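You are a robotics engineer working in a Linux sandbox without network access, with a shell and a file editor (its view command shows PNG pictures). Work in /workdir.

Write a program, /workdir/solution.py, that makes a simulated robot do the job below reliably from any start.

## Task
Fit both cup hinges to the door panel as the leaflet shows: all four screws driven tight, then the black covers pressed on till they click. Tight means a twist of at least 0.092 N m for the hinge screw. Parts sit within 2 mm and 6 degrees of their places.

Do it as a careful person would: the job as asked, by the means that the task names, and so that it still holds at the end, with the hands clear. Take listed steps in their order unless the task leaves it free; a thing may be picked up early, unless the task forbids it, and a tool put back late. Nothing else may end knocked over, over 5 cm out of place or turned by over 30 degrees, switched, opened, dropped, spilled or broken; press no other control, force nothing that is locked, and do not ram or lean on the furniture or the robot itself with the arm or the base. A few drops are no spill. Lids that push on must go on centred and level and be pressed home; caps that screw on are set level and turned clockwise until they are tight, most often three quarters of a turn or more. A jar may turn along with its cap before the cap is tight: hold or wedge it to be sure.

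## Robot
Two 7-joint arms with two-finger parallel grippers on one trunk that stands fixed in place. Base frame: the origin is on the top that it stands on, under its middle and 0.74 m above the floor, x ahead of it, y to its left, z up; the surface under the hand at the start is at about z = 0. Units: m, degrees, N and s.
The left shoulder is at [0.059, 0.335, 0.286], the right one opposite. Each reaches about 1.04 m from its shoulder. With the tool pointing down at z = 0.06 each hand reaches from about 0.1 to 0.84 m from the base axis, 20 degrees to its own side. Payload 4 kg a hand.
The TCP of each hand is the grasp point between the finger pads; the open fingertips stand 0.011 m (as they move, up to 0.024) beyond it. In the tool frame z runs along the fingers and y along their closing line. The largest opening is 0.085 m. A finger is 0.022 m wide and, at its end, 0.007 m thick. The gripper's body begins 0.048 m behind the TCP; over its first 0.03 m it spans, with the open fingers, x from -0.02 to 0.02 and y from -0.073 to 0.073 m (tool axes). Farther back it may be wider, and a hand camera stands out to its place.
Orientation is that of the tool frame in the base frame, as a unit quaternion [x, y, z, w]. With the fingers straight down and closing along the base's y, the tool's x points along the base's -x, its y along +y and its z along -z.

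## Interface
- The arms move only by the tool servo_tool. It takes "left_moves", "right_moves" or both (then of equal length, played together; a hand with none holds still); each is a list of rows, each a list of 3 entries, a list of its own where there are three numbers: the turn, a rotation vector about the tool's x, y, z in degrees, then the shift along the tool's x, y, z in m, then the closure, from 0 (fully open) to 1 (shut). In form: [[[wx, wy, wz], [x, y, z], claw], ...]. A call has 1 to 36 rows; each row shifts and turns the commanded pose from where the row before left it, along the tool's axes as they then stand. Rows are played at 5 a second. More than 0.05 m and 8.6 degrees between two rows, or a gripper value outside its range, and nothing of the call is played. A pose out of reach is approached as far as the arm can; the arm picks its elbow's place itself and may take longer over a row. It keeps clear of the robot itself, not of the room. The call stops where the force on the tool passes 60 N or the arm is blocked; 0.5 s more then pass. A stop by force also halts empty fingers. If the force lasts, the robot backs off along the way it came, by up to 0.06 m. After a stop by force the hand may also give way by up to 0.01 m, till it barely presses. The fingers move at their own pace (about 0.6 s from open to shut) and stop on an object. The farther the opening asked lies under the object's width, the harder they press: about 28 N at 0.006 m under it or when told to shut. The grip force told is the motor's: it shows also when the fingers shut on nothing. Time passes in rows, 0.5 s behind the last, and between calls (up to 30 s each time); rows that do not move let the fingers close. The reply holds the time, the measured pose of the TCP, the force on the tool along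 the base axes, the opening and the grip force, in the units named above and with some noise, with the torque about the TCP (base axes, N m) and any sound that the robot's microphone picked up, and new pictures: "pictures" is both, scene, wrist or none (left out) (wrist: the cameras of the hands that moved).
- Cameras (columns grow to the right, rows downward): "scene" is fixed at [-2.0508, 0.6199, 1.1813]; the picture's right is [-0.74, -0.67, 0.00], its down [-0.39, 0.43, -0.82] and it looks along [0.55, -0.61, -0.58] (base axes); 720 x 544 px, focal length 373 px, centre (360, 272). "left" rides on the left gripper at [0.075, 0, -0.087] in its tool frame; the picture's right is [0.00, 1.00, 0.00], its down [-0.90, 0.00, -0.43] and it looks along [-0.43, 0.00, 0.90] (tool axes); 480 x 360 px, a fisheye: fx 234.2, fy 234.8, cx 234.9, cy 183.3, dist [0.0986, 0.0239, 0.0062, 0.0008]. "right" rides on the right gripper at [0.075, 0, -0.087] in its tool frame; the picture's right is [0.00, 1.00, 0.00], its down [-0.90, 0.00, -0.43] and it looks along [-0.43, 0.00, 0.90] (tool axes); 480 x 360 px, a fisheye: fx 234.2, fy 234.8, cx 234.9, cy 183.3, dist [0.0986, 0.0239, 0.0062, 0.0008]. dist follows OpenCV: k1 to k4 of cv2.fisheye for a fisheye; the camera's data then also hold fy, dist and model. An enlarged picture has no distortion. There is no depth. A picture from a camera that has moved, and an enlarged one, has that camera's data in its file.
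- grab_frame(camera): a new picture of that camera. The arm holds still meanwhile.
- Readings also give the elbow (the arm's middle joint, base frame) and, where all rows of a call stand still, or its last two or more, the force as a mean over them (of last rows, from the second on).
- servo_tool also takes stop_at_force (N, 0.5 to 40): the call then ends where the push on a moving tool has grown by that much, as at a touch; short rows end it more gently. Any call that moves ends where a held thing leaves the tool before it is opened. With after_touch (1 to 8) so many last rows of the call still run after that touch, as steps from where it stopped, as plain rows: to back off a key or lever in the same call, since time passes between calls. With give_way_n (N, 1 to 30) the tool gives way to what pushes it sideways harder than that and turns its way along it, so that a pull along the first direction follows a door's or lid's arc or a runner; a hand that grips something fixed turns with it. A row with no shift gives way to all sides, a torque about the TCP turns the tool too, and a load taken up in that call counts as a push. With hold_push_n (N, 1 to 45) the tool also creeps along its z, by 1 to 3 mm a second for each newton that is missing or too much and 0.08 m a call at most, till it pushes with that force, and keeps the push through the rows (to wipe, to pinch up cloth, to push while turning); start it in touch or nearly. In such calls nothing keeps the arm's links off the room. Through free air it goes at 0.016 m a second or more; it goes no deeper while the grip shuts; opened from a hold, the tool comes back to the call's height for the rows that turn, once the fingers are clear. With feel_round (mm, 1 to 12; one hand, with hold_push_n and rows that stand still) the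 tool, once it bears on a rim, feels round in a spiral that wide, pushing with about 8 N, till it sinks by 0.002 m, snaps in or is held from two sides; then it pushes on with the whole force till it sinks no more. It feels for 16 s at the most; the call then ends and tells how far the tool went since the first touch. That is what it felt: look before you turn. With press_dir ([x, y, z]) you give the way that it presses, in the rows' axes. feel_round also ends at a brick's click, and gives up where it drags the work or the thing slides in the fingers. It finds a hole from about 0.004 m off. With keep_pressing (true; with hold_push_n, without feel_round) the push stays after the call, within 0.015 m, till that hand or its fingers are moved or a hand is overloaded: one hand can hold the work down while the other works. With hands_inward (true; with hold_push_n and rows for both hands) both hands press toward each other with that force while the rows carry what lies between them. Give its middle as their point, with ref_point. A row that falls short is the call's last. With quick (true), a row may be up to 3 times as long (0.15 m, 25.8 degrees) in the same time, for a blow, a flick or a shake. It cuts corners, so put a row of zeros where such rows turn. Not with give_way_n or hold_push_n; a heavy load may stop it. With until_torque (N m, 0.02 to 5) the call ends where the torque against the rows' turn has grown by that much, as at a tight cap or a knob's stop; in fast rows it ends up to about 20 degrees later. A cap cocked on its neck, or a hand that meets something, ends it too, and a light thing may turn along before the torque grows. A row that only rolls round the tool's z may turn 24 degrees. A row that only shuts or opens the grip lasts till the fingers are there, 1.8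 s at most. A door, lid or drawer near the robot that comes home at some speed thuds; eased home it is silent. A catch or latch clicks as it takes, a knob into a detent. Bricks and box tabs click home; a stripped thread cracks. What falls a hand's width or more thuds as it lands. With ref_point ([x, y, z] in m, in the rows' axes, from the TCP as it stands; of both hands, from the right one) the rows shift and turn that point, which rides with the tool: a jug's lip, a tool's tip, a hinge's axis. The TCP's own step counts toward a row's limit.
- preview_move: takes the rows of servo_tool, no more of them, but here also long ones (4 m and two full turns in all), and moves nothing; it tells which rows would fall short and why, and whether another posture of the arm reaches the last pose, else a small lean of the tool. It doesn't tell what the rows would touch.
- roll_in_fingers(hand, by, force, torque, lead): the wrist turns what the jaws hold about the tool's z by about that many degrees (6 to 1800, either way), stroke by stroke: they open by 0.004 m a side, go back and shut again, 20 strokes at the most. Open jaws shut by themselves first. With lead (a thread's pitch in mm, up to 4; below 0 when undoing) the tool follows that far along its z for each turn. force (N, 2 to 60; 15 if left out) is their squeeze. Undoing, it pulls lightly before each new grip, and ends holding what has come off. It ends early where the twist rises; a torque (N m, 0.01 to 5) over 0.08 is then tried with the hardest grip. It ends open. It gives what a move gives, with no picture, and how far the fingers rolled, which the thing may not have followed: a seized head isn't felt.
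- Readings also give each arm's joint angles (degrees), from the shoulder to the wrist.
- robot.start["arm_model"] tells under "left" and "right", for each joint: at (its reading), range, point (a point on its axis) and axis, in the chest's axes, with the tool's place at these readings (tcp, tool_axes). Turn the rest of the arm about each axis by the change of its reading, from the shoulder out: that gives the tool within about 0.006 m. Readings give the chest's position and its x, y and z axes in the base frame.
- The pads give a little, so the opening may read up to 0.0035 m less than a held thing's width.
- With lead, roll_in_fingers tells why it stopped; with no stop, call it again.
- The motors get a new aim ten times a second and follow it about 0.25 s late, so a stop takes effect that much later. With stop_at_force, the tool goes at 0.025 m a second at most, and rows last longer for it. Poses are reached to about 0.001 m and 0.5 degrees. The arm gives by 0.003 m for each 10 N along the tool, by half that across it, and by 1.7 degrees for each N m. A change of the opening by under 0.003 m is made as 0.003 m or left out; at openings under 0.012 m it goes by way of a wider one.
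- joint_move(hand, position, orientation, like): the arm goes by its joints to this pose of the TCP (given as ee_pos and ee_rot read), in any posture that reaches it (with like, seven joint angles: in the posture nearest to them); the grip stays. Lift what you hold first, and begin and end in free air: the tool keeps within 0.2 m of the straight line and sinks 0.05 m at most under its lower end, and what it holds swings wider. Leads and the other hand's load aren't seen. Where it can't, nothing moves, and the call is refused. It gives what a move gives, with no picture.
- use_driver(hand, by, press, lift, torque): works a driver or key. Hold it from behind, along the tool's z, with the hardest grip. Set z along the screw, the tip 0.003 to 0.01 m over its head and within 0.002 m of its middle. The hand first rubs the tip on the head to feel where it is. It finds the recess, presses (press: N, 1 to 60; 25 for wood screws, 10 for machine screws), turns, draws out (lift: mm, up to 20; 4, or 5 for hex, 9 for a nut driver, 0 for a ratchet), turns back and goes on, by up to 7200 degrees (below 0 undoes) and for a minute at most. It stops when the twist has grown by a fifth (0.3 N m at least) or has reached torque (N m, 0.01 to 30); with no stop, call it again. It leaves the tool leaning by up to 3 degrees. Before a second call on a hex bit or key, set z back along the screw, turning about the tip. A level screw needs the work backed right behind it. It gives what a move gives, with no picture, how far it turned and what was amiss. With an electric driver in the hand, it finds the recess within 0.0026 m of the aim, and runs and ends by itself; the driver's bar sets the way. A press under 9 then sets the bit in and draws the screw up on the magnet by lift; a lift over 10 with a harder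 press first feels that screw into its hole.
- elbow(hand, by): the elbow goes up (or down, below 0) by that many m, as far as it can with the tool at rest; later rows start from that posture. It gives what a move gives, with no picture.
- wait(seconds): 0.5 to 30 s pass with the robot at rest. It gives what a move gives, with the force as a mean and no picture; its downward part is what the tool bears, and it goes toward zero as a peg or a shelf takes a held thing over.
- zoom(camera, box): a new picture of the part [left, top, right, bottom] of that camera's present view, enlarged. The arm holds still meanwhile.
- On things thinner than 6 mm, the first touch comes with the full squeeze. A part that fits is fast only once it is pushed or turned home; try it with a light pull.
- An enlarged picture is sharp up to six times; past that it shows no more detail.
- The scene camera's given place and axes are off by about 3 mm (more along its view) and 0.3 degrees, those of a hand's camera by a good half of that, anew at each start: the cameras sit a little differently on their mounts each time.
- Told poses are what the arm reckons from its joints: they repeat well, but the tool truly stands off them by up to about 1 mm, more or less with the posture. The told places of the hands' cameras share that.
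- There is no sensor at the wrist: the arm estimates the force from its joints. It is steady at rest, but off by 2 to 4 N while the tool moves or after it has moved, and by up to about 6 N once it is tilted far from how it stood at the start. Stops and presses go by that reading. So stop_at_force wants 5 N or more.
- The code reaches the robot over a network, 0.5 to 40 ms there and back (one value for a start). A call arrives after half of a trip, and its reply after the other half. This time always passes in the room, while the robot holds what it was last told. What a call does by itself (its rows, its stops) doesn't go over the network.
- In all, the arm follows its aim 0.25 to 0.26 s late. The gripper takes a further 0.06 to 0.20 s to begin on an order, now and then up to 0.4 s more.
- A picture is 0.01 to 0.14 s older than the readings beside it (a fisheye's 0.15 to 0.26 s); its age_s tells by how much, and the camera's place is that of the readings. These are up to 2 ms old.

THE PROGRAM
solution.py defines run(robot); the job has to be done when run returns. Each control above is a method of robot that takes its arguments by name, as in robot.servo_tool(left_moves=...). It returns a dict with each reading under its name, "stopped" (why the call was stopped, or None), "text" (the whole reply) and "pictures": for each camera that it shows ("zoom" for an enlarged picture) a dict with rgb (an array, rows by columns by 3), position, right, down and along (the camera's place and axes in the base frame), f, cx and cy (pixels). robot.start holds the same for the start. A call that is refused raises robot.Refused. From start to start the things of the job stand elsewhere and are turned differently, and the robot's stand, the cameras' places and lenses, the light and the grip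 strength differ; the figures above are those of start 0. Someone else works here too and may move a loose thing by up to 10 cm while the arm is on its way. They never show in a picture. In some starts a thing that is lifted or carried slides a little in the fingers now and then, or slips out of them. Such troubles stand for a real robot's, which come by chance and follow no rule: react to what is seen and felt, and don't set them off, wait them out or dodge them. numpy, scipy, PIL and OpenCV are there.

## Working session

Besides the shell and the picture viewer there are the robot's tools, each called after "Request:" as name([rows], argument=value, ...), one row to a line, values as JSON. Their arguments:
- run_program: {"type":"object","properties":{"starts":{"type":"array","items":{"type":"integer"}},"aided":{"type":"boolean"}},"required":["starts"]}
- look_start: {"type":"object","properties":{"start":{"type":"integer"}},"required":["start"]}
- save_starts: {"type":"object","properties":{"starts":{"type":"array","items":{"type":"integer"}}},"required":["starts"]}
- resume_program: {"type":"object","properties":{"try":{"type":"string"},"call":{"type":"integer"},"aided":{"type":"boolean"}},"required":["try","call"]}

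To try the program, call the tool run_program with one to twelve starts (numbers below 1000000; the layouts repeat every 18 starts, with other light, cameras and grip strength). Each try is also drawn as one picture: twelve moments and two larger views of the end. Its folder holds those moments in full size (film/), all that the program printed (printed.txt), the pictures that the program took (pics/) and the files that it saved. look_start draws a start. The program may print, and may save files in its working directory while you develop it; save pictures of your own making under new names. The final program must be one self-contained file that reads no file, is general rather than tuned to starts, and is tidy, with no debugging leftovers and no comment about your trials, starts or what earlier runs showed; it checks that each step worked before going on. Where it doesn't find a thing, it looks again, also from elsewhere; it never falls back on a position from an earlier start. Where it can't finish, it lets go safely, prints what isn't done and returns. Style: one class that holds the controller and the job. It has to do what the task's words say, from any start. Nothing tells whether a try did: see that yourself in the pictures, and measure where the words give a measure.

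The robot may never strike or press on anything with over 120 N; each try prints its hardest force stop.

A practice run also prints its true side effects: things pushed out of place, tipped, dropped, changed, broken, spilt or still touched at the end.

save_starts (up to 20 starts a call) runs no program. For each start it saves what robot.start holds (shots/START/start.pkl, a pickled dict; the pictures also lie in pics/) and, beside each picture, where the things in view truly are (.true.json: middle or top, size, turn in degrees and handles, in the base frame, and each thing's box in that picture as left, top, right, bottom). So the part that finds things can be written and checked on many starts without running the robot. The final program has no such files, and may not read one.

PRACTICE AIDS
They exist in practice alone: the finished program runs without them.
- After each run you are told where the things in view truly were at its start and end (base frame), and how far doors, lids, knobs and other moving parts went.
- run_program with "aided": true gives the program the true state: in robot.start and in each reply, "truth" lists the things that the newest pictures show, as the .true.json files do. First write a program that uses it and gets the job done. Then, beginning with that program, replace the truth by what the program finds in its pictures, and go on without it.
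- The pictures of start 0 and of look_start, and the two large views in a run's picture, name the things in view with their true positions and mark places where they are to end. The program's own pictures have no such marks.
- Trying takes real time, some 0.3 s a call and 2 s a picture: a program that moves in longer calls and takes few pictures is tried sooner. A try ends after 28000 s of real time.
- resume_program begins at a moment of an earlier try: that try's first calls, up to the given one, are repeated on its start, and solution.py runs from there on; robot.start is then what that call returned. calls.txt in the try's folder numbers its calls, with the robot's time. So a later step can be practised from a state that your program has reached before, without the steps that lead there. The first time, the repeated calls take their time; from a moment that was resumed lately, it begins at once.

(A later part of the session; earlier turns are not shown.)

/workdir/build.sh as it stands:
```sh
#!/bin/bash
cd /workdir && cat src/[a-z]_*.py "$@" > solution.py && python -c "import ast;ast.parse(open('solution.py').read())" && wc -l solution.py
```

```bash
cd /workdir && ./build.sh && cp solution.py old/solution_053.py && awk 'length>120' solution.py | wc -l && python -m pyflakes solution.py 2>&1 | head; grep -nE "open\(|pickle|truth|import " solution.py; sed -n 1,30p solution.py
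```

```text
1913 solution.py
0
python3.13: No module named pyflakes
2:from contextlib import suppress
3:from functools import lru_cache
4:from itertools import groupby, product
5:from types import SimpleNamespace
7:import cv2
8:import numpy as np
9:from scipy import ndimage, optimize, spatial
10:from scipy.spatial.transform import Rotation
"""Fits two cup hinges, four screws and two covers to a door panel."""
from contextlib import suppress
from functools import lru_cache
from itertools import groupby, product
from types import SimpleNamespace

import cv2
import numpy as np
from scipy import ndimage, optimize, spatial
from scipy.spatial.transform import Rotation

HANDS = ('left', 'right')
SIDE = {'left': 1.0, 'right': -1.0}
UP = np.array([0.0, 0.0, 1.0])
MM = 0.001
TIME_LIMIT = 5000  # seconds, after which no further step is begun


class Item(SimpleNamespace):
    """A plain record that equals only itself."""
    __eq__, __ne__, __hash__ = object.__eq__, object.__ne__, object.__hash__


class Trouble(Exception):
    """A step went wrong; it may be tried again."""


# ---------------------------------------------------------------- geometry

def unit(v):
```

Request:
run_program(starts=[184,185,186,187,188,189,190,191,192,193,194,195])

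```text
start 184: the program ran to its end; ended at 984 s after 596 calls; force stops 0; side effects: none; picture: runs/053_start184/film.png
truly, at the start (base frame, m): laminated door panel middle [0.341, 0.177, 0.009], turned -88.0 degrees; cup hinge middle [0.085, -0.13, 0.038], turned -148.0 degrees; cup hinge middle [0.203, -0.133, 0.038], turned 159.0 degrees; hinge screw middle [0.445, -0.011, 0.003], turned 73.0 degrees; hinge screw middle [0.168, 0.036, 0.003], turned 176.0 degrees; hinge screw middle [0.116, 0.084, 0.004], turned -178.0 degrees; hinge screw middle [0.209, -0.082, 0.003], turned -155.0 degrees; hinge cover middle [0.302, -0.064, 0.005], turned 174.0 degrees; hinge cover middle [0.342, -0.128, 0.005], turned 19.0 degrees; electric cross screwdriver middle [0.43, 0.382, 0.159], turned 0.0 degrees; way bar (green end pushed in: it drives in; red: o middle [0.43, 0.377, 0.108], slid to 0.005 (shut -0.005, open 0.005); electric cross screwdriver shaft middle [0.43, 0.383, 0.055], turned to -0.0 degrees (shut 0.0, open 360.0); plywood drawer bottom middle [0.472, -0.27, 0.084], turned -90.0 degrees; tool block middle [0.43, 0.383, 0.035], turned 0.0 degrees; door hinges leaflet middle [0.581, 0.107, 0.133], turned -88.0 degrees; long divider middle [0.439, -0.27, 0.032], turned -90.0 degrees
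truly, at the end (base frame, m): laminated door panel middle [0.338, 0.176, 0.009], turned -89.0 degrees; cup hinge middle [0.417, 0.092, 0.044], turned -88.0 degrees; cup hinge middle [0.414, 0.262, 0.044], turned -90.0 degrees; hinge screw middle [0.405, 0.24, 0.015], turned 131.0 degrees; hinge screw middle [0.404, 0.285, 0.015], turned 159.0 degrees; hinge cover middle [0.408, 0.092, 0.023], turned 92.0 degrees; hinge cover middle [0.405, 0.262, 0.023], turned 90.0 degrees; oak drawer front middle [0.239, -0.515, 0.031], turned -90.0 degrees; left drawer side middle [0.381, -0.68, 0.031], turned -92.0 degrees; electric cross screwdriver middle [0.432, 0.381, 0.159], turned 0.0 degrees; cross screwdriver middle [0.35, 0.463, 0.015], turned 0.0 degrees; tool block middle [0.43, 0.384, 0.035], turned -1.0 degrees
truly, parts that move: way bar (green end pushed in: it drives in; red: o slides from -5 (shut) to 5 (open) mm: 5 at the start, 5 to 5 on the way, 5 at the end; electric cross screwdriver shaft turns from 0 (shut) to 360 (open) degrees: -0 at the start, -7658.7 to -0 on the way, -7658.7 at the end

start 185: the program ran to its end; ended at 1124 s after 662 calls; force stops 0; side effects: none; picture: runs/053_start185/film.png
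truly, at the start (base frame, m): laminated door panel middle [0.359, 0.565, 0.009], turned -90.0 degrees; cup hinge middle [0.357, 0.361, 0.038], turned 47.0 degrees; cup hinge middle [0.468, 0.302, 0.038], turned -101.0 degrees; hinge screw middle [0.145, 0.502, 0.003], turned 146.0 degrees; hinge screw middle [0.294, 0.363, 0.004], turned 149.0 degrees; hinge screw middle [0.482, 0.426, 0.003], turned 105.0 degrees; hinge screw middle [0.159, 0.461, 0.003], turned 79.0 degrees; hinge cover middle [0.253, 0.287, 0.005], turned -95.0 degrees; hinge cover middle [0.228, 0.362, 0.005], turned 0.0 degrees; plywood drawer bottom middle [0.472, 0.13, 0.084], turned -90.0 degrees; short divider middle [0.367, 0.13, 0.032], turned -90.0 degrees; door hinges leaflet middle [0.618, 0.606, 0.133], turned -90.0 degrees; long divider middle [0.403, 0.13, 0.032], turned -90.0 degrees; short divider middle [0.331, 0.13, 0.032], turned -90.0 degrees; long divider middle [0.439, 0.13, 0.032], turned -90.0 degrees; short divider middle [0.295, 0.13, 0.032], turned -90.0 degrees
truly, at the end (base frame, m): laminated door panel middle [0.357, 0.564, 0.009], turned -91.0 degrees; cup hinge middle [0.436, 0.648, 0.044], turned -91.0 degrees; cup hinge middle [0.433, 0.478, 0.044], turned -91.0 degrees; hinge screw middle [0.426, 0.625, 0.015], turned 130.0 degrees; hinge screw middle [0.427, 0.67, 0.015], turned 8.0 degrees; hinge screw middle [0.423, 0.455, 0.015], turned -109.0 degrees; hinge cover middle [0.424, 0.478, 0.023], turned 89.0 degrees; hinge cover middle [0.427, 0.648, 0.023], turned 89.0 degrees; electric cross screwdriver middle [0.431, 0.784, 0.159], turned 0.0 degrees; way bar (green end pushed in: it drives in; red: o middle [0.43, 0.778, 0.109], slid to 0.005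 (shut -0.005, open 0.005); screw block middle [0.195, 0.565, 0.008], turned -90.0 degrees; electric cross screwdriver shaft middle [0.43, 0.783, 0.055], turned to -7608.9 degrees (shut 0.0, open 360.0); tool block middle [0.429, 0.783, 0.035], turned 0.0 degrees; cross screwdriver middle [0.35, 0.863, 0.015], turned 0.0 degrees; door hinges leaflet middle [0.618, 0.606, 0.133], turned -90.0 degrees
truly, parts that move: way bar (green end pushed in: it drives in; red: o slides from -5 (shut) to 5 (open) mm: 5 at the start, 5 to 5 on the way, 5 at the end; electric cross screwdriver shaft turns from 0 (shut) to 360 (open) degrees: -0 at the start, -7608.9 to -0 on the way, -7608.9 at the end

start 186: the program ran to its end; ended at 1160 s after 655 calls; force stops 0; side effects: none; picture: runs/053_start186/film.png
truly, at the start (base frame, m): laminated door panel middle [0.355, 0.065, 0.009], turned -86.0 degrees; cup hinge middle [0.53, -0.207, 0.038], turned 61.0 degrees; cup hinge middle [0.427, -0.214, 0.038], turned -16.0 degrees; hinge screw middle [0.121, -0.012, 0.003], turned -81.0 degrees; hinge screw middle [0.11, 0.125, 0.003], turned 150.0 degrees; hinge screw middle [0.257, -0.143, 0.004], turned -20.0 degrees; hinge screw middle [0.371, -0.123, 0.003], turned 90.0 degrees; hinge cover middle [0.131, -0.156, 0.005], turned 28.0 degrees; hinge cover middle [0.34, -0.204, 0.005], turned 50.0 degrees; door hinges leaflet middle [0.626, 0.071, 0.133], turned -89.0 degrees; plywood drawer bottom middle [0.472, -0.37, 0.084], turned -90.0 degrees; electric cross screwdriver middle [0.43, 0.282, 0.159], turned 0.0 degrees; way bar (green end pushed in: it drives in; red: o middle [0.43, 0.277, 0.108], slid to 0.005 (shut -0.005, open 0.005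); long divider middle [0.439, -0.37, 0.032], turned -90.0 degrees; long divider middle [0.403, -0.37, 0.032], turned -90.0 degrees; short divider middle [0.367, -0.37, 0.032], turned -90.0 degrees
truly, at the end (base frame, m): laminated door panel middle [0.353, 0.064, 0.009], turned -86.0 degrees; cup hinge middle [0.424, 0.155, 0.044], turned -86.0 degrees; cup hinge middle [0.437, -0.015, 0.044], turned -86.0 degrees; hinge screw middle [0.413, 0.176, 0.015], turned 133.0 degrees; hinge screw middle [0.429, -0.038, 0.015], turned 136.0 degrees; hinge screw middle [0.417, 0.131, 0.015], turned -166.0 degrees; hinge cover middle [0.428, -0.016, 0.023], turned -86.0 degrees; hinge cover middle [0.415, 0.154, 0.023], turned -86.0 degrees; oak drawer front middle [0.239, -0.615, 0.031], turned -90.0 degrees; left drawer side middle [0.381, -0.78, 0.031], turned -92.0 degrees; short divider middle [0.295, -0.37, 0.032], turned -90.0 degrees; short divider middle [0.331, -0.37, 0.032], turned -90.0 degrees; short divider middle [0.367, -0.37, 0.032], turned -90.0 degrees; electric cross screwdriver middle [0.428, 0.284, 0.159], turned 0.0 degrees; plywood drawer bottom middle [0.472, -0.37, 0.084], turned -90.0 degrees; long divider middle [0.403, -0.37, 0.032], turned -90.0 degrees
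truly, parts that move: way bar (green end pushed in: it drives in; red: o slides from -5 (shut) to 5 (open) mm: 5 at the start, 5 to 5 on the way, 5 at the end; electric cross screwdriver shaft turns from 0 (shut) to 360 (open) degrees: -0 at the start, -7468.4 to -0 on the way, -7468.4 at the end
Trying to set the left screw of the left hinge: the screw slipped out of the fingers.

start 187: the program ran to its end; ended at 1277 s after 737 calls; force stops 0; side effects: none; picture: runs/053_start187/film.png
truly, at the start (base frame, m): laminated door panel middle [0.24, 0.076, 0.009], turned -89.0 degrees; cup hinge middle [0.156, -0.174, 0.038], turned -87.0 degrees; cup hinge middle [0.309, -0.145, 0.038], turned -133.0 degrees; hinge screw middle [0.233, -0.106, 0.003], turned -91.0 degrees; hinge screw middle [0.112, -0.263, 0.003], turned -157.0 degrees; hinge screw middle [0.228, -0.241, 0.003], turned -22.0 degrees; hinge cover middle [0.029, -0.098, 0.005], turned 32.0 degrees; hinge cover middle [0.378, -0.167, 0.005], turned 77.0 degrees; plywood drawer bottom middle [0.372, -0.37, 0.084], turned -90.0 degrees; door hinges leaflet middle [0.529, 0.065, 0.133], turned -90.0 degrees; long divider middle [0.339, -0.37, 0.032], turned -90.0 degrees; electric cross screwdriver middle [0.33, 0.282, 0.159], turned 0.0 degrees; long divider middle [0.303, -0.37, 0.032], turned -90.0 degrees; way bar (green end pushed in: it drives in; red: o middle [0.33, 0.277, 0.108], slid to 0.005 (shut -0.005, open 0.005); short divider middle [0.267, -0.37, 0.032], turned -90.0 degrees; divider rack middle [0.285, -0.37, 0.013], turned -90.0 degrees
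truly, at the end (base frame, m): laminated door panel middle [0.238, 0.077, 0.009], turned -88.0 degrees; cup hinge middle [0.318, -0.005, 0.044], turned -89.0 degrees; cup hinge middle [0.313, 0.164, 0.044], turned -88.0 degrees; hinge screw middle [0.304, 0.142, 0.015], turned -139.0 degrees; hinge screw middle [0.303, 0.187, 0.015], turned -140.0 degrees; hinge cover middle [0.309, -0.006, 0.023], turned -89.0 degrees; hinge cover middle [0.304, 0.164, 0.023], turned 92.0 degrees; oak drawer front middle [0.139, -0.615, 0.031], turned -90.0 degrees; left drawer side middle [0.281, -0.78, 0.031], turned -92.0 degrees; dovetailed drawer leaflet middle [0.539, -0.69, 0.133], turned -90.0 degrees; plywood drawer bottom middle [0.372, -0.37, 0.084], turned -90.0 degrees; electric cross screwdriver middle [0.332, 0.282, 0.159], turned 0.0 degrees; short divider middle [0.267, -0.37, 0.032], turned -90.0 degrees; short divider middle [0.231, -0.37, 0.032], turned -90.0 degrees; long divider middle [0.303, -0.37, 0.032], turned -90.0 degrees; long divider middle [0.339, -0.37, 0.032], turned -90.0 degrees
truly, parts that move: way bar (green end pushed in: it drives in; red: o slides from -5 (shut) to 5 (open) mm: 5 at the start, 5 to 5 on the way, 5 at the end; electric cross screwdriver shaft turns from 0 (shut) to 360 (open) degrees: -0 at the start, -7690.5 to -0 on the way, -7690.5 at the end
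Trying to set the left screw of the left hinge: no way to take the screw was found.
Trying to set the left screw of the left hinge: the screw did not go in.

start 188: the program ran to its end; ended at 1116 s after 649 calls; force stops 0; side effects: none; picture: runs/053_start188/film.png
truly, at the start (base frame, m): laminated door panel middle [0.297, 0.123, 0.009], turned -91.0 degrees; cup hinge middle [0.199, -0.105, 0.038], turned -174.0 degrees; cup hinge middle [0.12, -0.127, 0.038], turned -3.0 degrees; hinge screw middle [0.279, -0.091, 0.003], turned -80.0 degrees; hinge screw middle [0.093, 0.104, 0.003], turned -114.0 degrees; hinge screw middle [0.182, -0.169, 0.003], turned 145.0 degrees; hinge screw middle [0.448, -0.042, 0.003], turned 23.0 degrees; hinge cover middle [0.099, -0.064, 0.005], turned -17.0 degrees; hinge cover middle [0.337, -0.091, 0.005], turned 99.0 degrees; electric cross screwdriver middle [0.38, 0.332, 0.159], turned 0.0 degrees; way bar (green end pushed in: it drives in; red: o middle [0.38, 0.327, 0.108], slid to 0.005 (shut -0.005, open 0.005); electric cross screwdriver shaft middle [0.38, 0.333, 0.055], turned to -0.0 degrees (shut 0.0, open 360.0); plywood drawer bottom middle [0.422, -0.32, 0.084], turned -90.0 degrees; door hinges leaflet middle [0.579, 0.115, 0.133], turned -90.0 degrees; tool block middle [0.38, 0.333, 0.035], turned 0.0 degrees; long divider middle [0.389, -0.32, 0.032], turned -90.0 degrees
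truly, at the end (base frame, m): laminated door panel middle [0.296, 0.122, 0.009], turned -91.0 degrees; cup hinge middle [0.374, 0.206, 0.044], turned -91.0 degrees; cup hinge middle [0.372, 0.036, 0.044], turned -92.0 degrees; hinge screw middle [0.364, 0.183, 0.015], turned 129.0 degrees; hinge screw middle [0.365, 0.228, 0.015], turned 129.0 degrees; hinge cover middle [0.365, 0.206, 0.023], turned -91.0 degrees; hinge cover middle [0.363, 0.036, 0.023], turned 89.0 degrees; oak drawer front middle [0.189, -0.565, 0.031], turned -90.0 degrees; left drawer side middle [0.331, -0.73, 0.031], turned -92.0 degrees; electric cross screwdriver middle [0.38, 0.334, 0.159], turned 0.0 degrees; cross screwdriver middle [0.3, 0.413, 0.015], turned 0.0 degrees; dovetailed drawer leaflet middle [0.589, -0.64, 0.133], turned -90.0 degrees; plywood drawer bottom middle [0.422, -0.32, 0.084], turned -90.0 degrees; short divider middle [0.281, -0.32, 0.032], turned -90.0 degrees; short divider middle [0.245, -0.32, 0.032], turned -90.0 degrees; tool block middle [0.377, 0.333, 0.035], turned 0.0 degrees
truly, parts that move: way bar (green end pushed in: it drives in; red: o slides from -5 (shut) to 5 (open) mm: 5 at the start, 5 to 5 on the way, 5 at the end; electric cross screwdriver shaft turns from 0 (shut) to 360 (open) degrees: -0 at the start, -7790.5 to -0 on the way, -7790.5 at the end

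start 189: the program ran to its end; ended at 1225 s after 713 calls; force stops 0; side effects: none; picture: runs/053_start189/film.png
truly, at the start (base frame, m): laminated door panel middle [0.331, 0.083, 0.009], turned -90.0 degrees; cup hinge middle [0.272, -0.194, 0.038], turned -8.0 degrees; cup hinge middle [0.471, -0.146, 0.038], turned 69.0 degrees; hinge screw middle [0.178, -0.122, 0.003], turned 104.0 degrees; hinge screw middle [0.301, -0.11, 0.003], turned 122.0 degrees; hinge screw middle [0.137, 0.002, 0.003], turned -150.0 degrees; hinge screw middle [0.205, -0.209, 0.003], turned 106.0 degrees; hinge cover middle [0.386, -0.169, 0.005], turned 3.0 degrees; hinge cover middle [0.118, -0.06, 0.005], turned 8.0 degrees; electric cross screwdriver middle [0.43, 0.282, 0.159], turned 0.0 degrees; plywood drawer bottom middle [0.472, -0.37, 0.084], turned -90.0 degrees; way bar (green end pushed in: it drives in; red: o middle [0.43, 0.277, 0.108], slid to 0.005 (shut -0.005, open 0.005); long divider middle [0.439, -0.37, 0.032], turned -90.0 degrees; door hinges leaflet middle [0.625, 0.103, 0.133], turned -89.0 degrees; long divider middle [0.403, -0.37, 0.032], turned -90.0 degrees; tool block middle [0.43, 0.283, 0.035], turned 0.0 degrees
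truly, at the end (base frame, m): laminated door panel middle [0.33, 0.082, 0.009], turned -90.0 degrees; cup hinge middle [0.408, 0.166, 0.044], turned -91.0 degrees; cup hinge middle [0.406, -0.004, 0.044], turned -90.0 degrees; hinge screw middle [0.397, -0.026, 0.015], turned -169.0 degrees; hinge screw middle [0.398, 0.189, 0.015], turned -54.0 degrees; hinge screw middle [0.398, 0.144, 0.015], turned 163.0 degrees; hinge cover middle [0.397, -0.004, 0.023], turned -90.0 degrees; hinge cover middle [0.399, 0.166, 0.023], turned -91.0 degrees; oak drawer front middle [0.239, -0.615, 0.031], turned -90.0 degrees; left drawer side middle [0.381, -0.78, 0.031], turned -92.0 degrees; short divider middle [0.295, -0.37, 0.032], turned -90.0 degrees; short divider middle [0.331, -0.37, 0.032], turned -90.0 degrees; short divider middle [0.367, -0.37, 0.032], turned -90.0 degrees; plywood drawer bottom middle [0.472, -0.37, 0.084], turned -90.0 degrees; electric cross screwdriver middle [0.43, 0.283, 0.159], turned 0.0 degrees; long divider middle [0.403, -0.37, 0.032], turned -90.0 degrees
truly, parts that move: way bar (green end pushed in: it drives in; red: o slides from -5 (shut) to 5 (open) mm: 5 at the start, 5 to 5 on the way, 5 at the end; electric cross screwdriver shaft turns from 0 (shut) to 360 (open) degrees: -0 at the start, -7830.7 to -0 on the way, -7830.7 at the end
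Trying to fit the left hinge: the hinge did not go in.
Trying to set the right screw of the right hinge: the screw slipped out of the fingers.
Trying to set the right screw of the right hinge: the fingers did not get hold of the screw.

start 190: the program ran to its end; ended at 1438 s after 829 calls; force stops 0; side effects: none; picture: runs/053_start190/film.png
truly, at the start (base frame, m): laminated door panel middle [0.386, 0.063, 0.009], turned -84.0 degrees; cup hinge middle [0.4, -0.194, 0.038], turned -17.0 degrees; cup hinge middle [0.556, -0.211, 0.038], turned 119.0 degrees; hinge screw middle [0.293, -0.193, 0.003], turned -23.0 degrees; hinge screw middle [0.129, 0.133, 0.003], turned -103.0 degrees; hinge screw middle [0.203, -0.168, 0.003], turned 28.0 degrees; hinge screw middle [0.15, -0.045, 0.003], turned 135.0 degrees; hinge cover middle [0.218, -0.055, 0.005], turned -157.0 degrees; hinge cover middle [0.278, -0.18, 0.005], turned -113.0 degrees; electric cross screwdriver middle [0.43, 0.282, 0.159], turned 0.0 degrees; plywood drawer bottom middle [0.472, -0.37, 0.084], turned -90.0 degrees; way bar (green end pushed in: it drives in; red: o middle [0.43, 0.277, 0.108], slid to 0.005 (shut -0.005, open 0.005); long divider middle [0.439, -0.37, 0.032], turned -90.0 degrees; long divider middle [0.403, -0.37, 0.032], turned -90.0 degrees; electric cross screwdriver shaft middle [0.43, 0.283, 0.055], turned to -0.0 degrees (shut 0.0, open 360.0); short divider middle [0.367, -0.37, 0.032], turned -90.0 degrees
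truly, at the end (base frame, m): laminated door panel middle [0.387, 0.063, 0.009], turned -84.0 degrees; cup hinge middle [0.474, -0.012, 0.044], turned -84.0 degrees; cup hinge middle [0.455, 0.156, 0.044], turned -84.0 degrees; hinge screw middle [0.448, 0.133, 0.015], turned 78.0 degrees; hinge screw middle [0.443, 0.178, 0.015], turned -75.0 degrees; hinge screw middle [0.462, 0.009, 0.015], turned 165.0 degrees; hinge screw middle [0.467, -0.036, 0.015], turned -162.0 degrees; hinge cover middle [0.445, 0.155, 0.023], turned 96.0 degrees; hinge cover middle [0.464, -0.013, 0.023], turned -84.0 degrees; oak drawer front middle [0.239, -0.615, 0.031], turned -90.0 degrees; left drawer side middle [0.381, -0.78, 0.031], turned -92.0 degrees; short divider middle [0.295, -0.37, 0.032], turned -90.0 degrees; short divider middle [0.331, -0.37, 0.032], turned -90.0 degrees; short divider middle [0.367, -0.37, 0.032], turned -90.0 degrees; plywood drawer bottom middle [0.472, -0.37, 0.084], turned -90.0 degrees; electric cross screwdriver middle [0.432, 0.282, 0.159], turned 0.0 degrees
truly, parts that move: way bar (green end pushed in: it drives in; red: o slides from -5 (shut) to 5 (open) mm: 5 at the start, 5 to 5 on the way, 5 at the end; electric cross screwdriver shaft turns from 0 (shut) to 360 (open) degrees: -0 at the start, -7588 to -0 on the way, -7588 at the end
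Trying to set the right screw of the left hinge: the screw slipped out of the fingers.
Trying to set the right screw of the left hinge: the fingers did not get hold of the screw.
Trying to set the left screw of the left hinge: the screw did not go in.
Trying to set the left screw of the left hinge: the screw did not go in.
Trying to set the left screw of the left hinge: the screw did not go in.
Trying to set the left screw of the left hinge: the screw slipped out of the fingers.
Trying to set the left screw of the left hinge: the screw slipped out of the fingers.

start 191: the program ran to its end; ended at 989 s after 573 calls; force stops 0; side effects: none; picture: runs/053_start191/film.png
truly, at the start (base frame, m): laminated door panel middle [0.348, 0.057, 0.009], turned -83.0 degrees; cup hinge middle [0.287, -0.185, 0.038], turned -146.0 degrees; cup hinge middle [0.467, -0.23, 0.038], turned -9.0 degrees; hinge screw middle [0.181, -0.206, 0.003], turned 165.0 degrees; hinge screw middle [0.167, -0.094, 0.003], turned 110.0 degrees; hinge screw middle [0.098, 0.051, 0.004], turned -8.0 degrees; hinge screw middle [0.395, -0.145, 0.003], turned -161.0 degrees; hinge cover middle [0.2, -0.079, 0.005], turned -92.0 degrees; hinge cover middle [0.119, -0.074, 0.005], turned -23.0 degrees; electric cross screwdriver middle [0.43, 0.282, 0.159], turned 0.0 degrees; plywood drawer bottom middle [0.472, -0.37, 0.084], turned -90.0 degrees; way bar (green end pushed in: it drives in; red: o middle [0.43, 0.277, 0.108], slid to 0.005 (shut -0.005, open 0.005); door hinges leaflet middle [0.607, 0.153, 0.133], turned -88.0 degrees; electric cross screwdriver shaft middle [0.43, 0.283, 0.055], turned to -0.0 degrees (shut 0.0, open 360.0); long divider middle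 [0.439, -0.37, 0.032], turned -90.0 degrees; long divider middle [0.403, -0.37, 0.032], turned -90.0 degrees
truly, at the end (base frame, m): laminated door panel middle [0.346, 0.057, 0.009], turned -83.0 degrees; cup hinge middle [0.413, 0.15, 0.044], turned -83.0 degrees; cup hinge middle [0.433, -0.019, 0.044], turned -83.0 degrees; hinge screw middle [0.407, 0.127, 0.015], turned 167.0 degrees; hinge screw middle [0.401, 0.171, 0.015], turned 17.0 degrees; hinge cover middle [0.424, -0.02, 0.023], turned -83.0 degrees; hinge cover middle [0.404, 0.149, 0.023], turned -83.0 degrees; oak drawer front middle [0.239, -0.615, 0.031], turned -90.0 degrees; left drawer side middle [0.381, -0.78, 0.031], turned -92.0 degrees; short divider middle [0.295, -0.37, 0.032], turned -90.0 degrees; short divider middle [0.331, -0.37, 0.032], turned -90.0 degrees; short divider middle [0.367, -0.37, 0.032], turned -90.0 degrees; plywood drawer bottom middle [0.472, -0.37, 0.084], turned -90.0 degrees; electric cross screwdriver middle [0.432, 0.282, 0.159], turned 0.0 degrees; long divider middle [0.403, -0.37, 0.032], turned -90.0 degrees; divider rack middle [0.385, -0.37, 0.013], turned -90.0 degrees
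truly, parts that move: way bar (green end pushed in: it drives in; red: o slides from -5 (shut) to 5 (open) mm: 5 at the start, 5 to 5 on the way, 5 at the end; electric cross screwdriver shaft turns from 0 (shut) to 360 (open) degrees: -0 at the start, -7497.9 to -0 on the way, -7497.9 at the end

start 192: the program ran to its end; ended at 1507 s after 856 calls; force stops 0; side effects: none; picture: runs/053_start192/film.png
truly, at the start (base frame, m): laminated door panel middle [0.344, 0.069, 0.009], turned -91.0 degrees; cup hinge middle [0.478, -0.229, 0.038], turned 0.0 degrees; cup hinge middle [0.316, -0.223, 0.038], turned 77.0 degrees; hinge screw middle [0.282, -0.132, 0.004], turned 156.0 degrees; hinge screw middle [0.096, 0.116, 0.003], turned 41.0 degrees; hinge screw middle [0.232, -0.233, 0.003], turned 47.0 degrees; hinge screw middle [0.162, -0.123, 0.003], turned -87.0 degrees; hinge cover middle [0.213, -0.162, 0.005], turned 88.0 degrees; hinge cover middle [0.409, -0.159, 0.005], turned 148.0 degrees; electric cross screwdriver middle [0.43, 0.282, 0.159], turned 0.0 degrees; way bar (green end pushed in: it drives in; red: o middle [0.43, 0.277, 0.108], slid to 0.005 (shut -0.005, open 0.005); plywood drawer bottom middle [0.472, -0.37, 0.084], turned -90.0 degrees; door hinges leaflet middle [0.613, 0.068, 0.133], turned -86.0 degrees; electric cross screwdriver shaft middle [0.43, 0.283, 0.055], turned to -0.0 degrees (shut 0.0, open 360.0); long divider middle [0.439, -0.37, 0.032], turned -90.0 degrees; long divider middle [0.403, -0.37, 0.032], turned -90.0 degrees
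truly, at the end (base frame, m): laminated door panel middle [0.348, 0.066, 0.009], turned -92.0 degrees; cup hinge middle [0.428, 0.148, 0.044], turned -92.0 degrees; cup hinge middle [0.422, -0.022, 0.044], turned -91.0 degrees; hinge screw middle [0.412, -0.044, 0.015], turned 107.0 degrees; hinge screw middle [0.419, 0.171, 0.015], turned -56.0 degrees; hinge screw middle [0.414, 0.001, 0.015], turned 157.0 degrees; hinge screw middle [0.418, 0.126, 0.015], turned 118.0 degrees; hinge cover middle [0.413, -0.022, 0.023], turned 89.0 degrees; hinge cover middle [0.419, 0.148, 0.023], turned 88.0 degrees; oak drawer front middle [0.239, -0.615, 0.031], turned -90.0 degrees; left drawer side middle [0.381, -0.78, 0.031], turned -92.0 degrees; short divider middle [0.295, -0.37, 0.032], turned -90.0 degrees; short divider middle [0.331, -0.37, 0.032], turned -90.0 degrees; short divider middle [0.367, -0.37, 0.032], turned -90.0 degrees; electric cross screwdriver middle [0.431, 0.285, 0.159], turned 0.0 degrees; plywood drawer bottom middle [0.472, -0.37, 0.084], turned -90.0 degrees
truly, parts that move: way bar (green end pushed in: it drives in; red: o slides from -5 (shut) to 5 (open) mm: 5 at the start, 5 to 5 on the way, 5 at the end; electric cross screwdriver shaft turns from 0 (shut) to 360 (open) degrees: -0 at the start, -7471.7 to -0 on the way, -7471.7 at the end
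Trying to set the left screw of the left hinge: the screw slipped out of the fingers.
Trying to set the left screw of the left hinge: the screw did not go in.
Trying to set the left screw of the left hinge: the panel is not where it was seen.
Trying to set the left screw of the left hinge: the panel is not where it was seen.
Trying to put the load aside: the screw slipped out of the fingers.
Trying to set the left screw of the left hinge: the panel is not where it was seen.
Trying to set the left screw of the left hinge: the screw slipped out of the fingers.

start 193: the program ran to its end; ended at 1318 s after 735 calls; force stops 0; side effects: none; picture: runs/053_start193/film.png
truly, at the start (base frame, m): laminated door panel middle [0.371, 0.142, 0.009], turned -94.0 degrees; cup hinge middle [0.189, 0.039, 0.038], turned 120.0 degrees; cup hinge middle [0.57, -0.125, 0.038], turned -34.0 degrees; hinge screw middle [0.196, -0.03, 0.003], turned 111.0 degrees; hinge screw middle [0.124, 0.057, 0.014], turned -91.0 degrees; hinge screw middle [0.216, -0.092, 0.003], turned 155.0 degrees; hinge screw middle [0.139, 0.177, 0.003], turned 175.0 degrees; hinge cover middle [0.121, 0.04, 0.005], turned -109.0 degrees; hinge cover middle [0.241, -0.167, 0.005], turned 19.0 degrees; electric cross screwdriver middle [0.43, 0.382, 0.159], turned 0.0 degrees; way bar (green end pushed in: it drives in; red: o middle [0.43, 0.377, 0.108], slid to 0.005 (shut -0.005, open 0.005); door hinges leaflet middle [0.608, 0.186, 0.133], turned -86.0 degrees; electric cross screwdriver shaft middle [0.43, 0.383, 0.055], turned to -0.0 degrees (shut 0.0, open 360.0); plywood drawer bottom middle [0.472, -0.27, 0.084], turned -90.0 degrees; tool block middle [0.43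, 0.383, 0.035], turned 0.0 degrees; long divider middle [0.439, -0.27, 0.032], turned -90.0 degrees
truly, at the end (base frame, m): laminated door panel middle [0.369, 0.14, 0.009], turned -94.0 degrees; cup hinge middle [0.452, 0.22, 0.044], turned -94.0 degrees; cup hinge middle [0.441, 0.05, 0.044], turned -94.0 degrees; hinge screw middle [0.444, 0.243, 0.015], turned -174.0 degrees; hinge screw middle [0.441, 0.198, 0.015], turned -176.0 degrees; hinge cover middle [0.432, 0.051, 0.023], turned 86.0 degrees; hinge cover middle [0.443, 0.22, 0.023], turned 86.0 degrees; oak drawer front middle [0.239, -0.515, 0.031], turned -90.0 degrees; left drawer side middle [0.381, -0.68, 0.031], turned -92.0 degrees; electric cross screwdriver middle [0.431, 0.382, 0.159], turned 0.0 degrees; cross screwdriver middle [0.35, 0.463, 0.015], turned 0.0 degrees; tool block middle [0.429, 0.383, 0.035], turned 0.0 degrees
truly, parts that move: way bar (green end pushed in: it drives in; red: o slides from -5 (shut) to 5 (open) mm: 5 at the start, 5 to 5 on the way, 5 at the end; electric cross screwdriver shaft turns from 0 (shut) to 360 (open) degrees: -0 at the start, -7497.5 to -0 on the way, -7497.5 at the end
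Trying to press the cover on the right hinge: the cover slipped out of the fingers.
Trying to press the cover on the left hinge: no way to take the cover was found.

start 194: the program ran to its end; ended at 1030 s after 595 calls; force stops 0; side effects: none; picture: runs/053_start194/film.png
truly, at the start (base frame, m): laminated door panel middle [0.359, 0.072, 0.009], turned -87.0 degrees; cup hinge middle [0.242, -0.222, 0.038], turned -76.0 degrees; cup hinge middle [0.565, -0.22, 0.038], turned -43.0 degrees; hinge screw middle [0.128, -0.064, 0.003], turned 142.0 degrees; hinge screw middle [0.138, 0.05, 0.003], turned 154.0 degrees; hinge screw middle [0.182, -0.051, 0.003], turned -169.0 degrees; hinge screw middle [0.216, 0.146, 0.004], turned -12.0 degrees; hinge cover middle [0.255, -0.115, 0.005], turned 5.0 degrees; hinge cover middle [0.386, -0.17, 0.005], turned -175.0 degrees; electric cross screwdriver middle [0.43, 0.282, 0.159], turned 0.0 degrees; way bar (green end pushed in: it drives in; red: o middle [0.43, 0.277, 0.108], slid to 0.005 (shut -0.005, open 0.005); plywood drawer bottom middle [0.472, -0.37, 0.084], turned -90.0 degrees; electric cross screwdriver shaft middle [0.43, 0.283, 0.055], turned to -0.0 degrees (shut 0.0, open 360.0); tool block middle [0.43, 0.283, 0.035], turned 0.0 degrees; door hinges leaflet middle [0.6, 0.122, 0.133], turned -89.0 degrees; long divider middle [0.439, -0.37, 0.032], turned -90.0 degrees
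truly, at the end (base frame, m): laminated door panel middle [0.359, 0.072, 0.009], turned -87.0 degrees; cup hinge middle [0.432, 0.161, 0.044], turned -87.0 degrees; cup hinge middle [0.44, -0.009, 0.044], turned -88.0 degrees; hinge screw middle [0.43, 0.013, 0.015], turned 161.0 degrees; hinge screw middle [0.423, 0.138, 0.015], turned 163.0 degrees; hinge screw middle [0.421, 0.183, 0.015], turned 131.0 degrees; hinge cover middle [0.431, -0.009, 0.023], turned -88.0 degrees; hinge cover middle [0.423, 0.161, 0.023], turned 92.0 degrees; oak drawer front middle [0.239, -0.615, 0.031], turned -90.0 degrees; left drawer side middle [0.381, -0.78, 0.031], turned -92.0 degrees; short divider middle [0.295, -0.37, 0.032], turned -90.0 degrees; short divider middle [0.331, -0.37, 0.032], turned -90.0 degrees; short divider middle [0.367, -0.37, 0.032], turned -90.0 degrees; plywood drawer bottom middle [0.472, -0.37, 0.084], turned -90.0 degrees; long divider middle [0.403, -0.37, 0.032], turned -90.0 degrees; cross screwdriver middle [0.35, 0.363, 0.015], turned 0.0 degrees
truly, parts that move: way bar (green end pushed in: it drives in; red: o slides from -5 (shut) to 5 (open) mm: 5 at the start, 5 to 5 on the way, 5 at the end; electric cross screwdriver shaft turns from 0 (shut) to 360 (open) degrees: -0 at the start, -7832.2 to -0 on the way, -7832.2 at the end

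start 195: the program ran to its end; ended at 1872 s after 1109 calls; force stops 0; side effects: none; picture: runs/053_start195/film.png
truly, at the start (base frame, m): laminated door panel middle [0.335, 0.107, 0.009], turned -86.0 degrees; cup hinge middle [0.505, -0.15, 0.038], turned 161.0 degrees; cup hinge middle [0.24, -0.099, 0.038], turned 1.0 degrees; hinge screw middle [0.19, 0.337, 0.003], turned -23.0 degrees; hinge screw middle [0.187, -0.116, 0.003], turned 95.0 degrees; hinge screw middle [0.115, -0.079, 0.003], turned 162.0 degrees; hinge screw middle [0.113, -0.112, 0.003], turned 68.0 degrees; hinge cover middle [0.073, 0.068, 0.005], turned -107.0 degrees; hinge cover middle [0.141, -0.018, 0.005], turned -1.0 degrees; plywood drawer bottom middle [0.422, -0.32, 0.084], turned -90.0 degrees; electric cross screwdriver middle [0.38, 0.332, 0.159], turned 0.0 degrees; long divider middle [0.389, -0.32, 0.032], turned -90.0 degrees; long divider middle [0.353, -0.32, 0.032], turned -90.0 degrees; way bar (green end pushed in: it drives in; red: o middle [0.38, 0.327, 0.108], slid to 0.005 (shut -0.005, open 0.005); short divider middle [0.317, -0.32, 0.032], turned -90.0 degrees; door hinges leaflet middle [0.576, 0.11, 0.133], turned -89.0 degrees
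truly, at the end (base frame, m): laminated door panel middle [0.335, 0.107, 0.009], turned -87.0 degrees; cup hinge middle [0.417, 0.027, 0.044], turned -87.0 degrees; cup hinge middle [0.407, 0.197, 0.044], turned -87.0 degrees; hinge screw middle [0.397, 0.219, 0.015], turned 161.0 degrees; hinge screw middle [0.399, 0.174, 0.015], turned 162.0 degrees; hinge cover middle [0.398, 0.196, 0.023], turned -87.0 degrees; hinge cover middle [0.408, 0.027, 0.023], turned -88.0 degrees; oak drawer front middle [0.189, -0.565, 0.031], turned -90.0 degrees; left drawer side middle [0.331, -0.73, 0.031], turned -92.0 degrees; electric cross screwdriver middle [0.379, 0.33, 0.159], turned 0.0 degrees; cross screwdriver middle [0.3, 0.413, 0.015], turned 0.0 degrees; way bar (green end pushed in: it drives in; red: o middle [0.378, 0.326, 0.108], slid to 0.005 (shut -0.005, open 0.005); dovetailed drawer leaflet middle [0.589, -0.64, 0.133], turned -90.0 degrees; plywood drawer bottom middle [0.422, -0.32, 0.084], turned -90.0 degrees; short divider middle [0.245, -0.32, 0.032], turned -90.0 degrees; short divider middle [0.281, -0.32, 0.032], turned -90.0 degrees
truly, parts that move: way bar (green end pushed in: it drives in; red: o slides from -5 (shut) to 5 (open) mm: 5 at the start, 5 to 5 on the way, 5 at the end; electric cross screwdriver shaft turns from 0 (shut) to 360 (open) degrees: -0 at the start, -7667.8 to -0 on the way, -7667.8 at the end
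Trying to fit the right hinge: the hinge did not go in.
Trying to fit the left hinge: the hinge did not go in.
Trying to set the right screw of the right hinge: the screw did not go in.
Trying to set the right screw of the right hinge: the screw did not go in.
Trying to set the right screw of the right hinge: the screw did not go in.
Trying to set the right screw of the right hinge: the screw did not go in.
Trying to set the right screw of the left hinge: the screw did not go in.
Trying to set the right screw of the left hinge: the screw did not go in.
Trying to set the right screw of the left hinge: the screw did not go in.
Trying to set the left screw of the left hinge: no way to take the screw was found.
Trying to set the left screw of the left hinge: the screw did not go in.
Trying to press the cover on the right hinge: the cover slipped out of the fingers.
```

View /workdir/runs/053_start195/film.png

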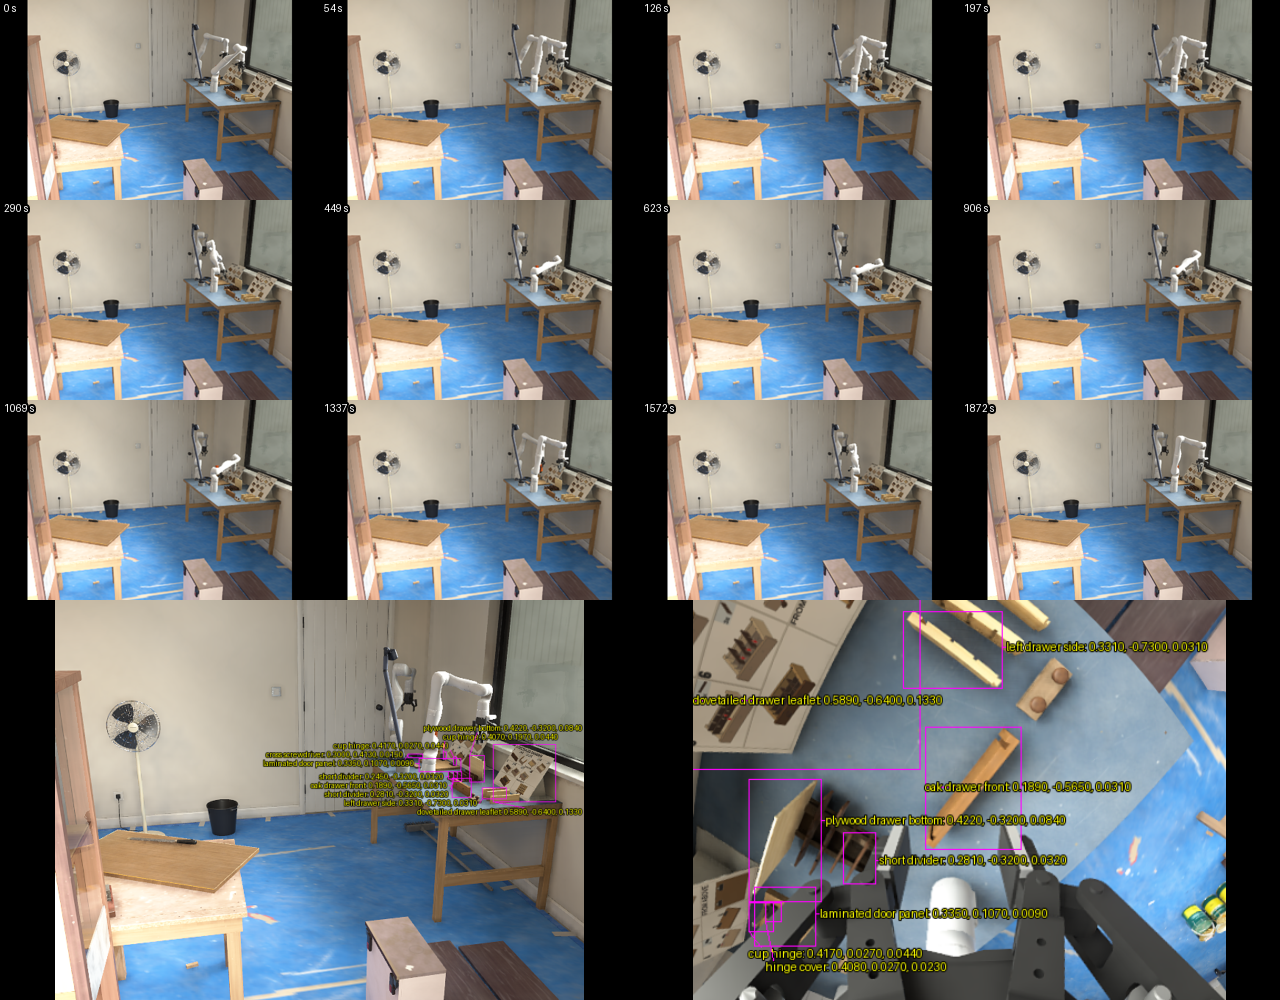

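View /workdir/runs/053_start192/film.png

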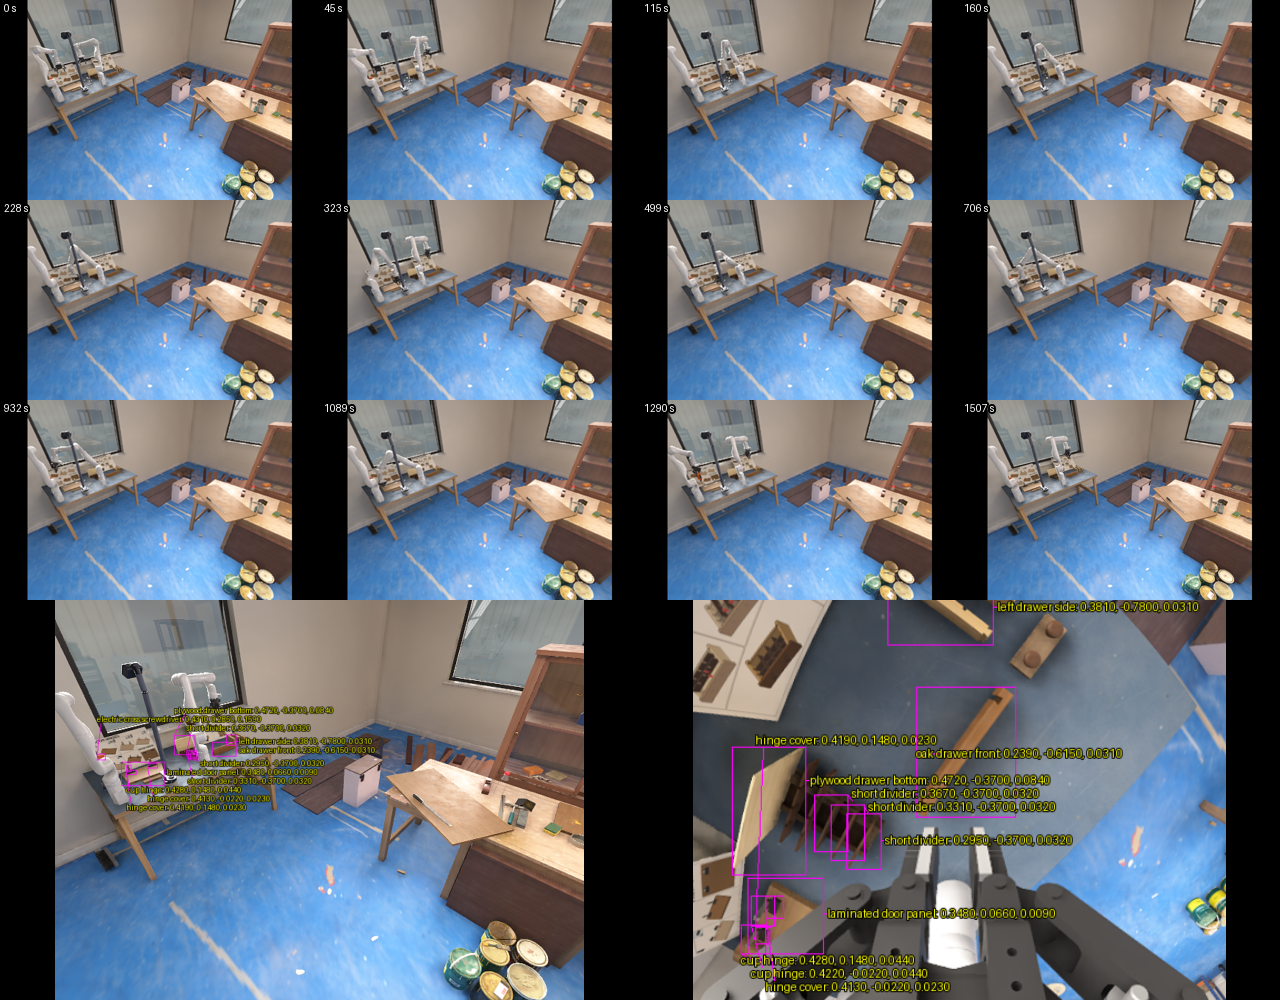

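```bash
cd /workdir
head -c 600 runs/053_start195/calls.txt; ls runs/053_start195/pics | wc -l
```

```text
1 1.2 s servo_tool
2 2.3 s servo_tool
3 3.8 s servo_tool
4 4.9 s servo_tool
5 5.1 s preview_move
6 12.4 s servo_tool
7 13.2 s elbow
8 18.1 s joint_move
9 18.1 s zoom
10 18.2 s zoom
11 19.4 s preview_move
12 26.7 s servo_tool
13 26.7 s zoom
14 26.8 s zoom
15 28.2 s preview_move
16 33.1 s servo_tool
17 33.1 s grab_frame
18 34.5 s elbow
19 34.6 s preview_move
20 37.1 s servo_tool
21 37.2 s grab_frame
22 37.3 s preview_move
23 40.0 s servo_tool
24 40.0 s grab_frame
25 40.0 s zoom
26 40.1 s zoom
27 40.1 s zoom
28 40.1 s zoom
29 40.1 s zoom
30 40.5 s preview_move
31 44.2 s servo_tool
32 44.2 s grab_384
```

```bash
cd /workdir && cp -r src src_053 && ./build.sh dev/log.py && cat lg.sh
```

```text
1999 solution.py
#!/bin/bash
# lg.sh RUN [from] [to] : condensed log
f=$(ls -d /workdir/runs/$1*|head -1)/log.txt
grep -v -E 'thing SCREW.* 0\.0[0-9] ' $f | grep -v -e 'thing PANEL' -e 'thing LEAF' -e 'thing RACK' -e 'thing SCREW_B' -e 'thing BLOCK' -e 'thing DRIVER' -e ' view ' -e 'look_at' -e ' choose ' -e '> release' -e '> locate' -e 'refine PANEL' -e 'sweep' -e '> park' -e '\* elbow' -e '> fetch' -e '> bring' -e '> take' -e '> withdraw' -e '\* servo_tool stop:  heard: None' -e ' text ' | awk -v a=${2:-0} -v b=${3:-99999} '$1>=a && $1<=b' | sed -e 's/stopped in row/row/; s/the force on the tool changed by as much as was asked; the//; s/heard: None//; s/turned None//; s/  */ /g; s/ from (.*//; s/ T \[.*//; s/\* servo_tool stop: row . of .*(/* (/' | cut -c1-${W:-170}
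```

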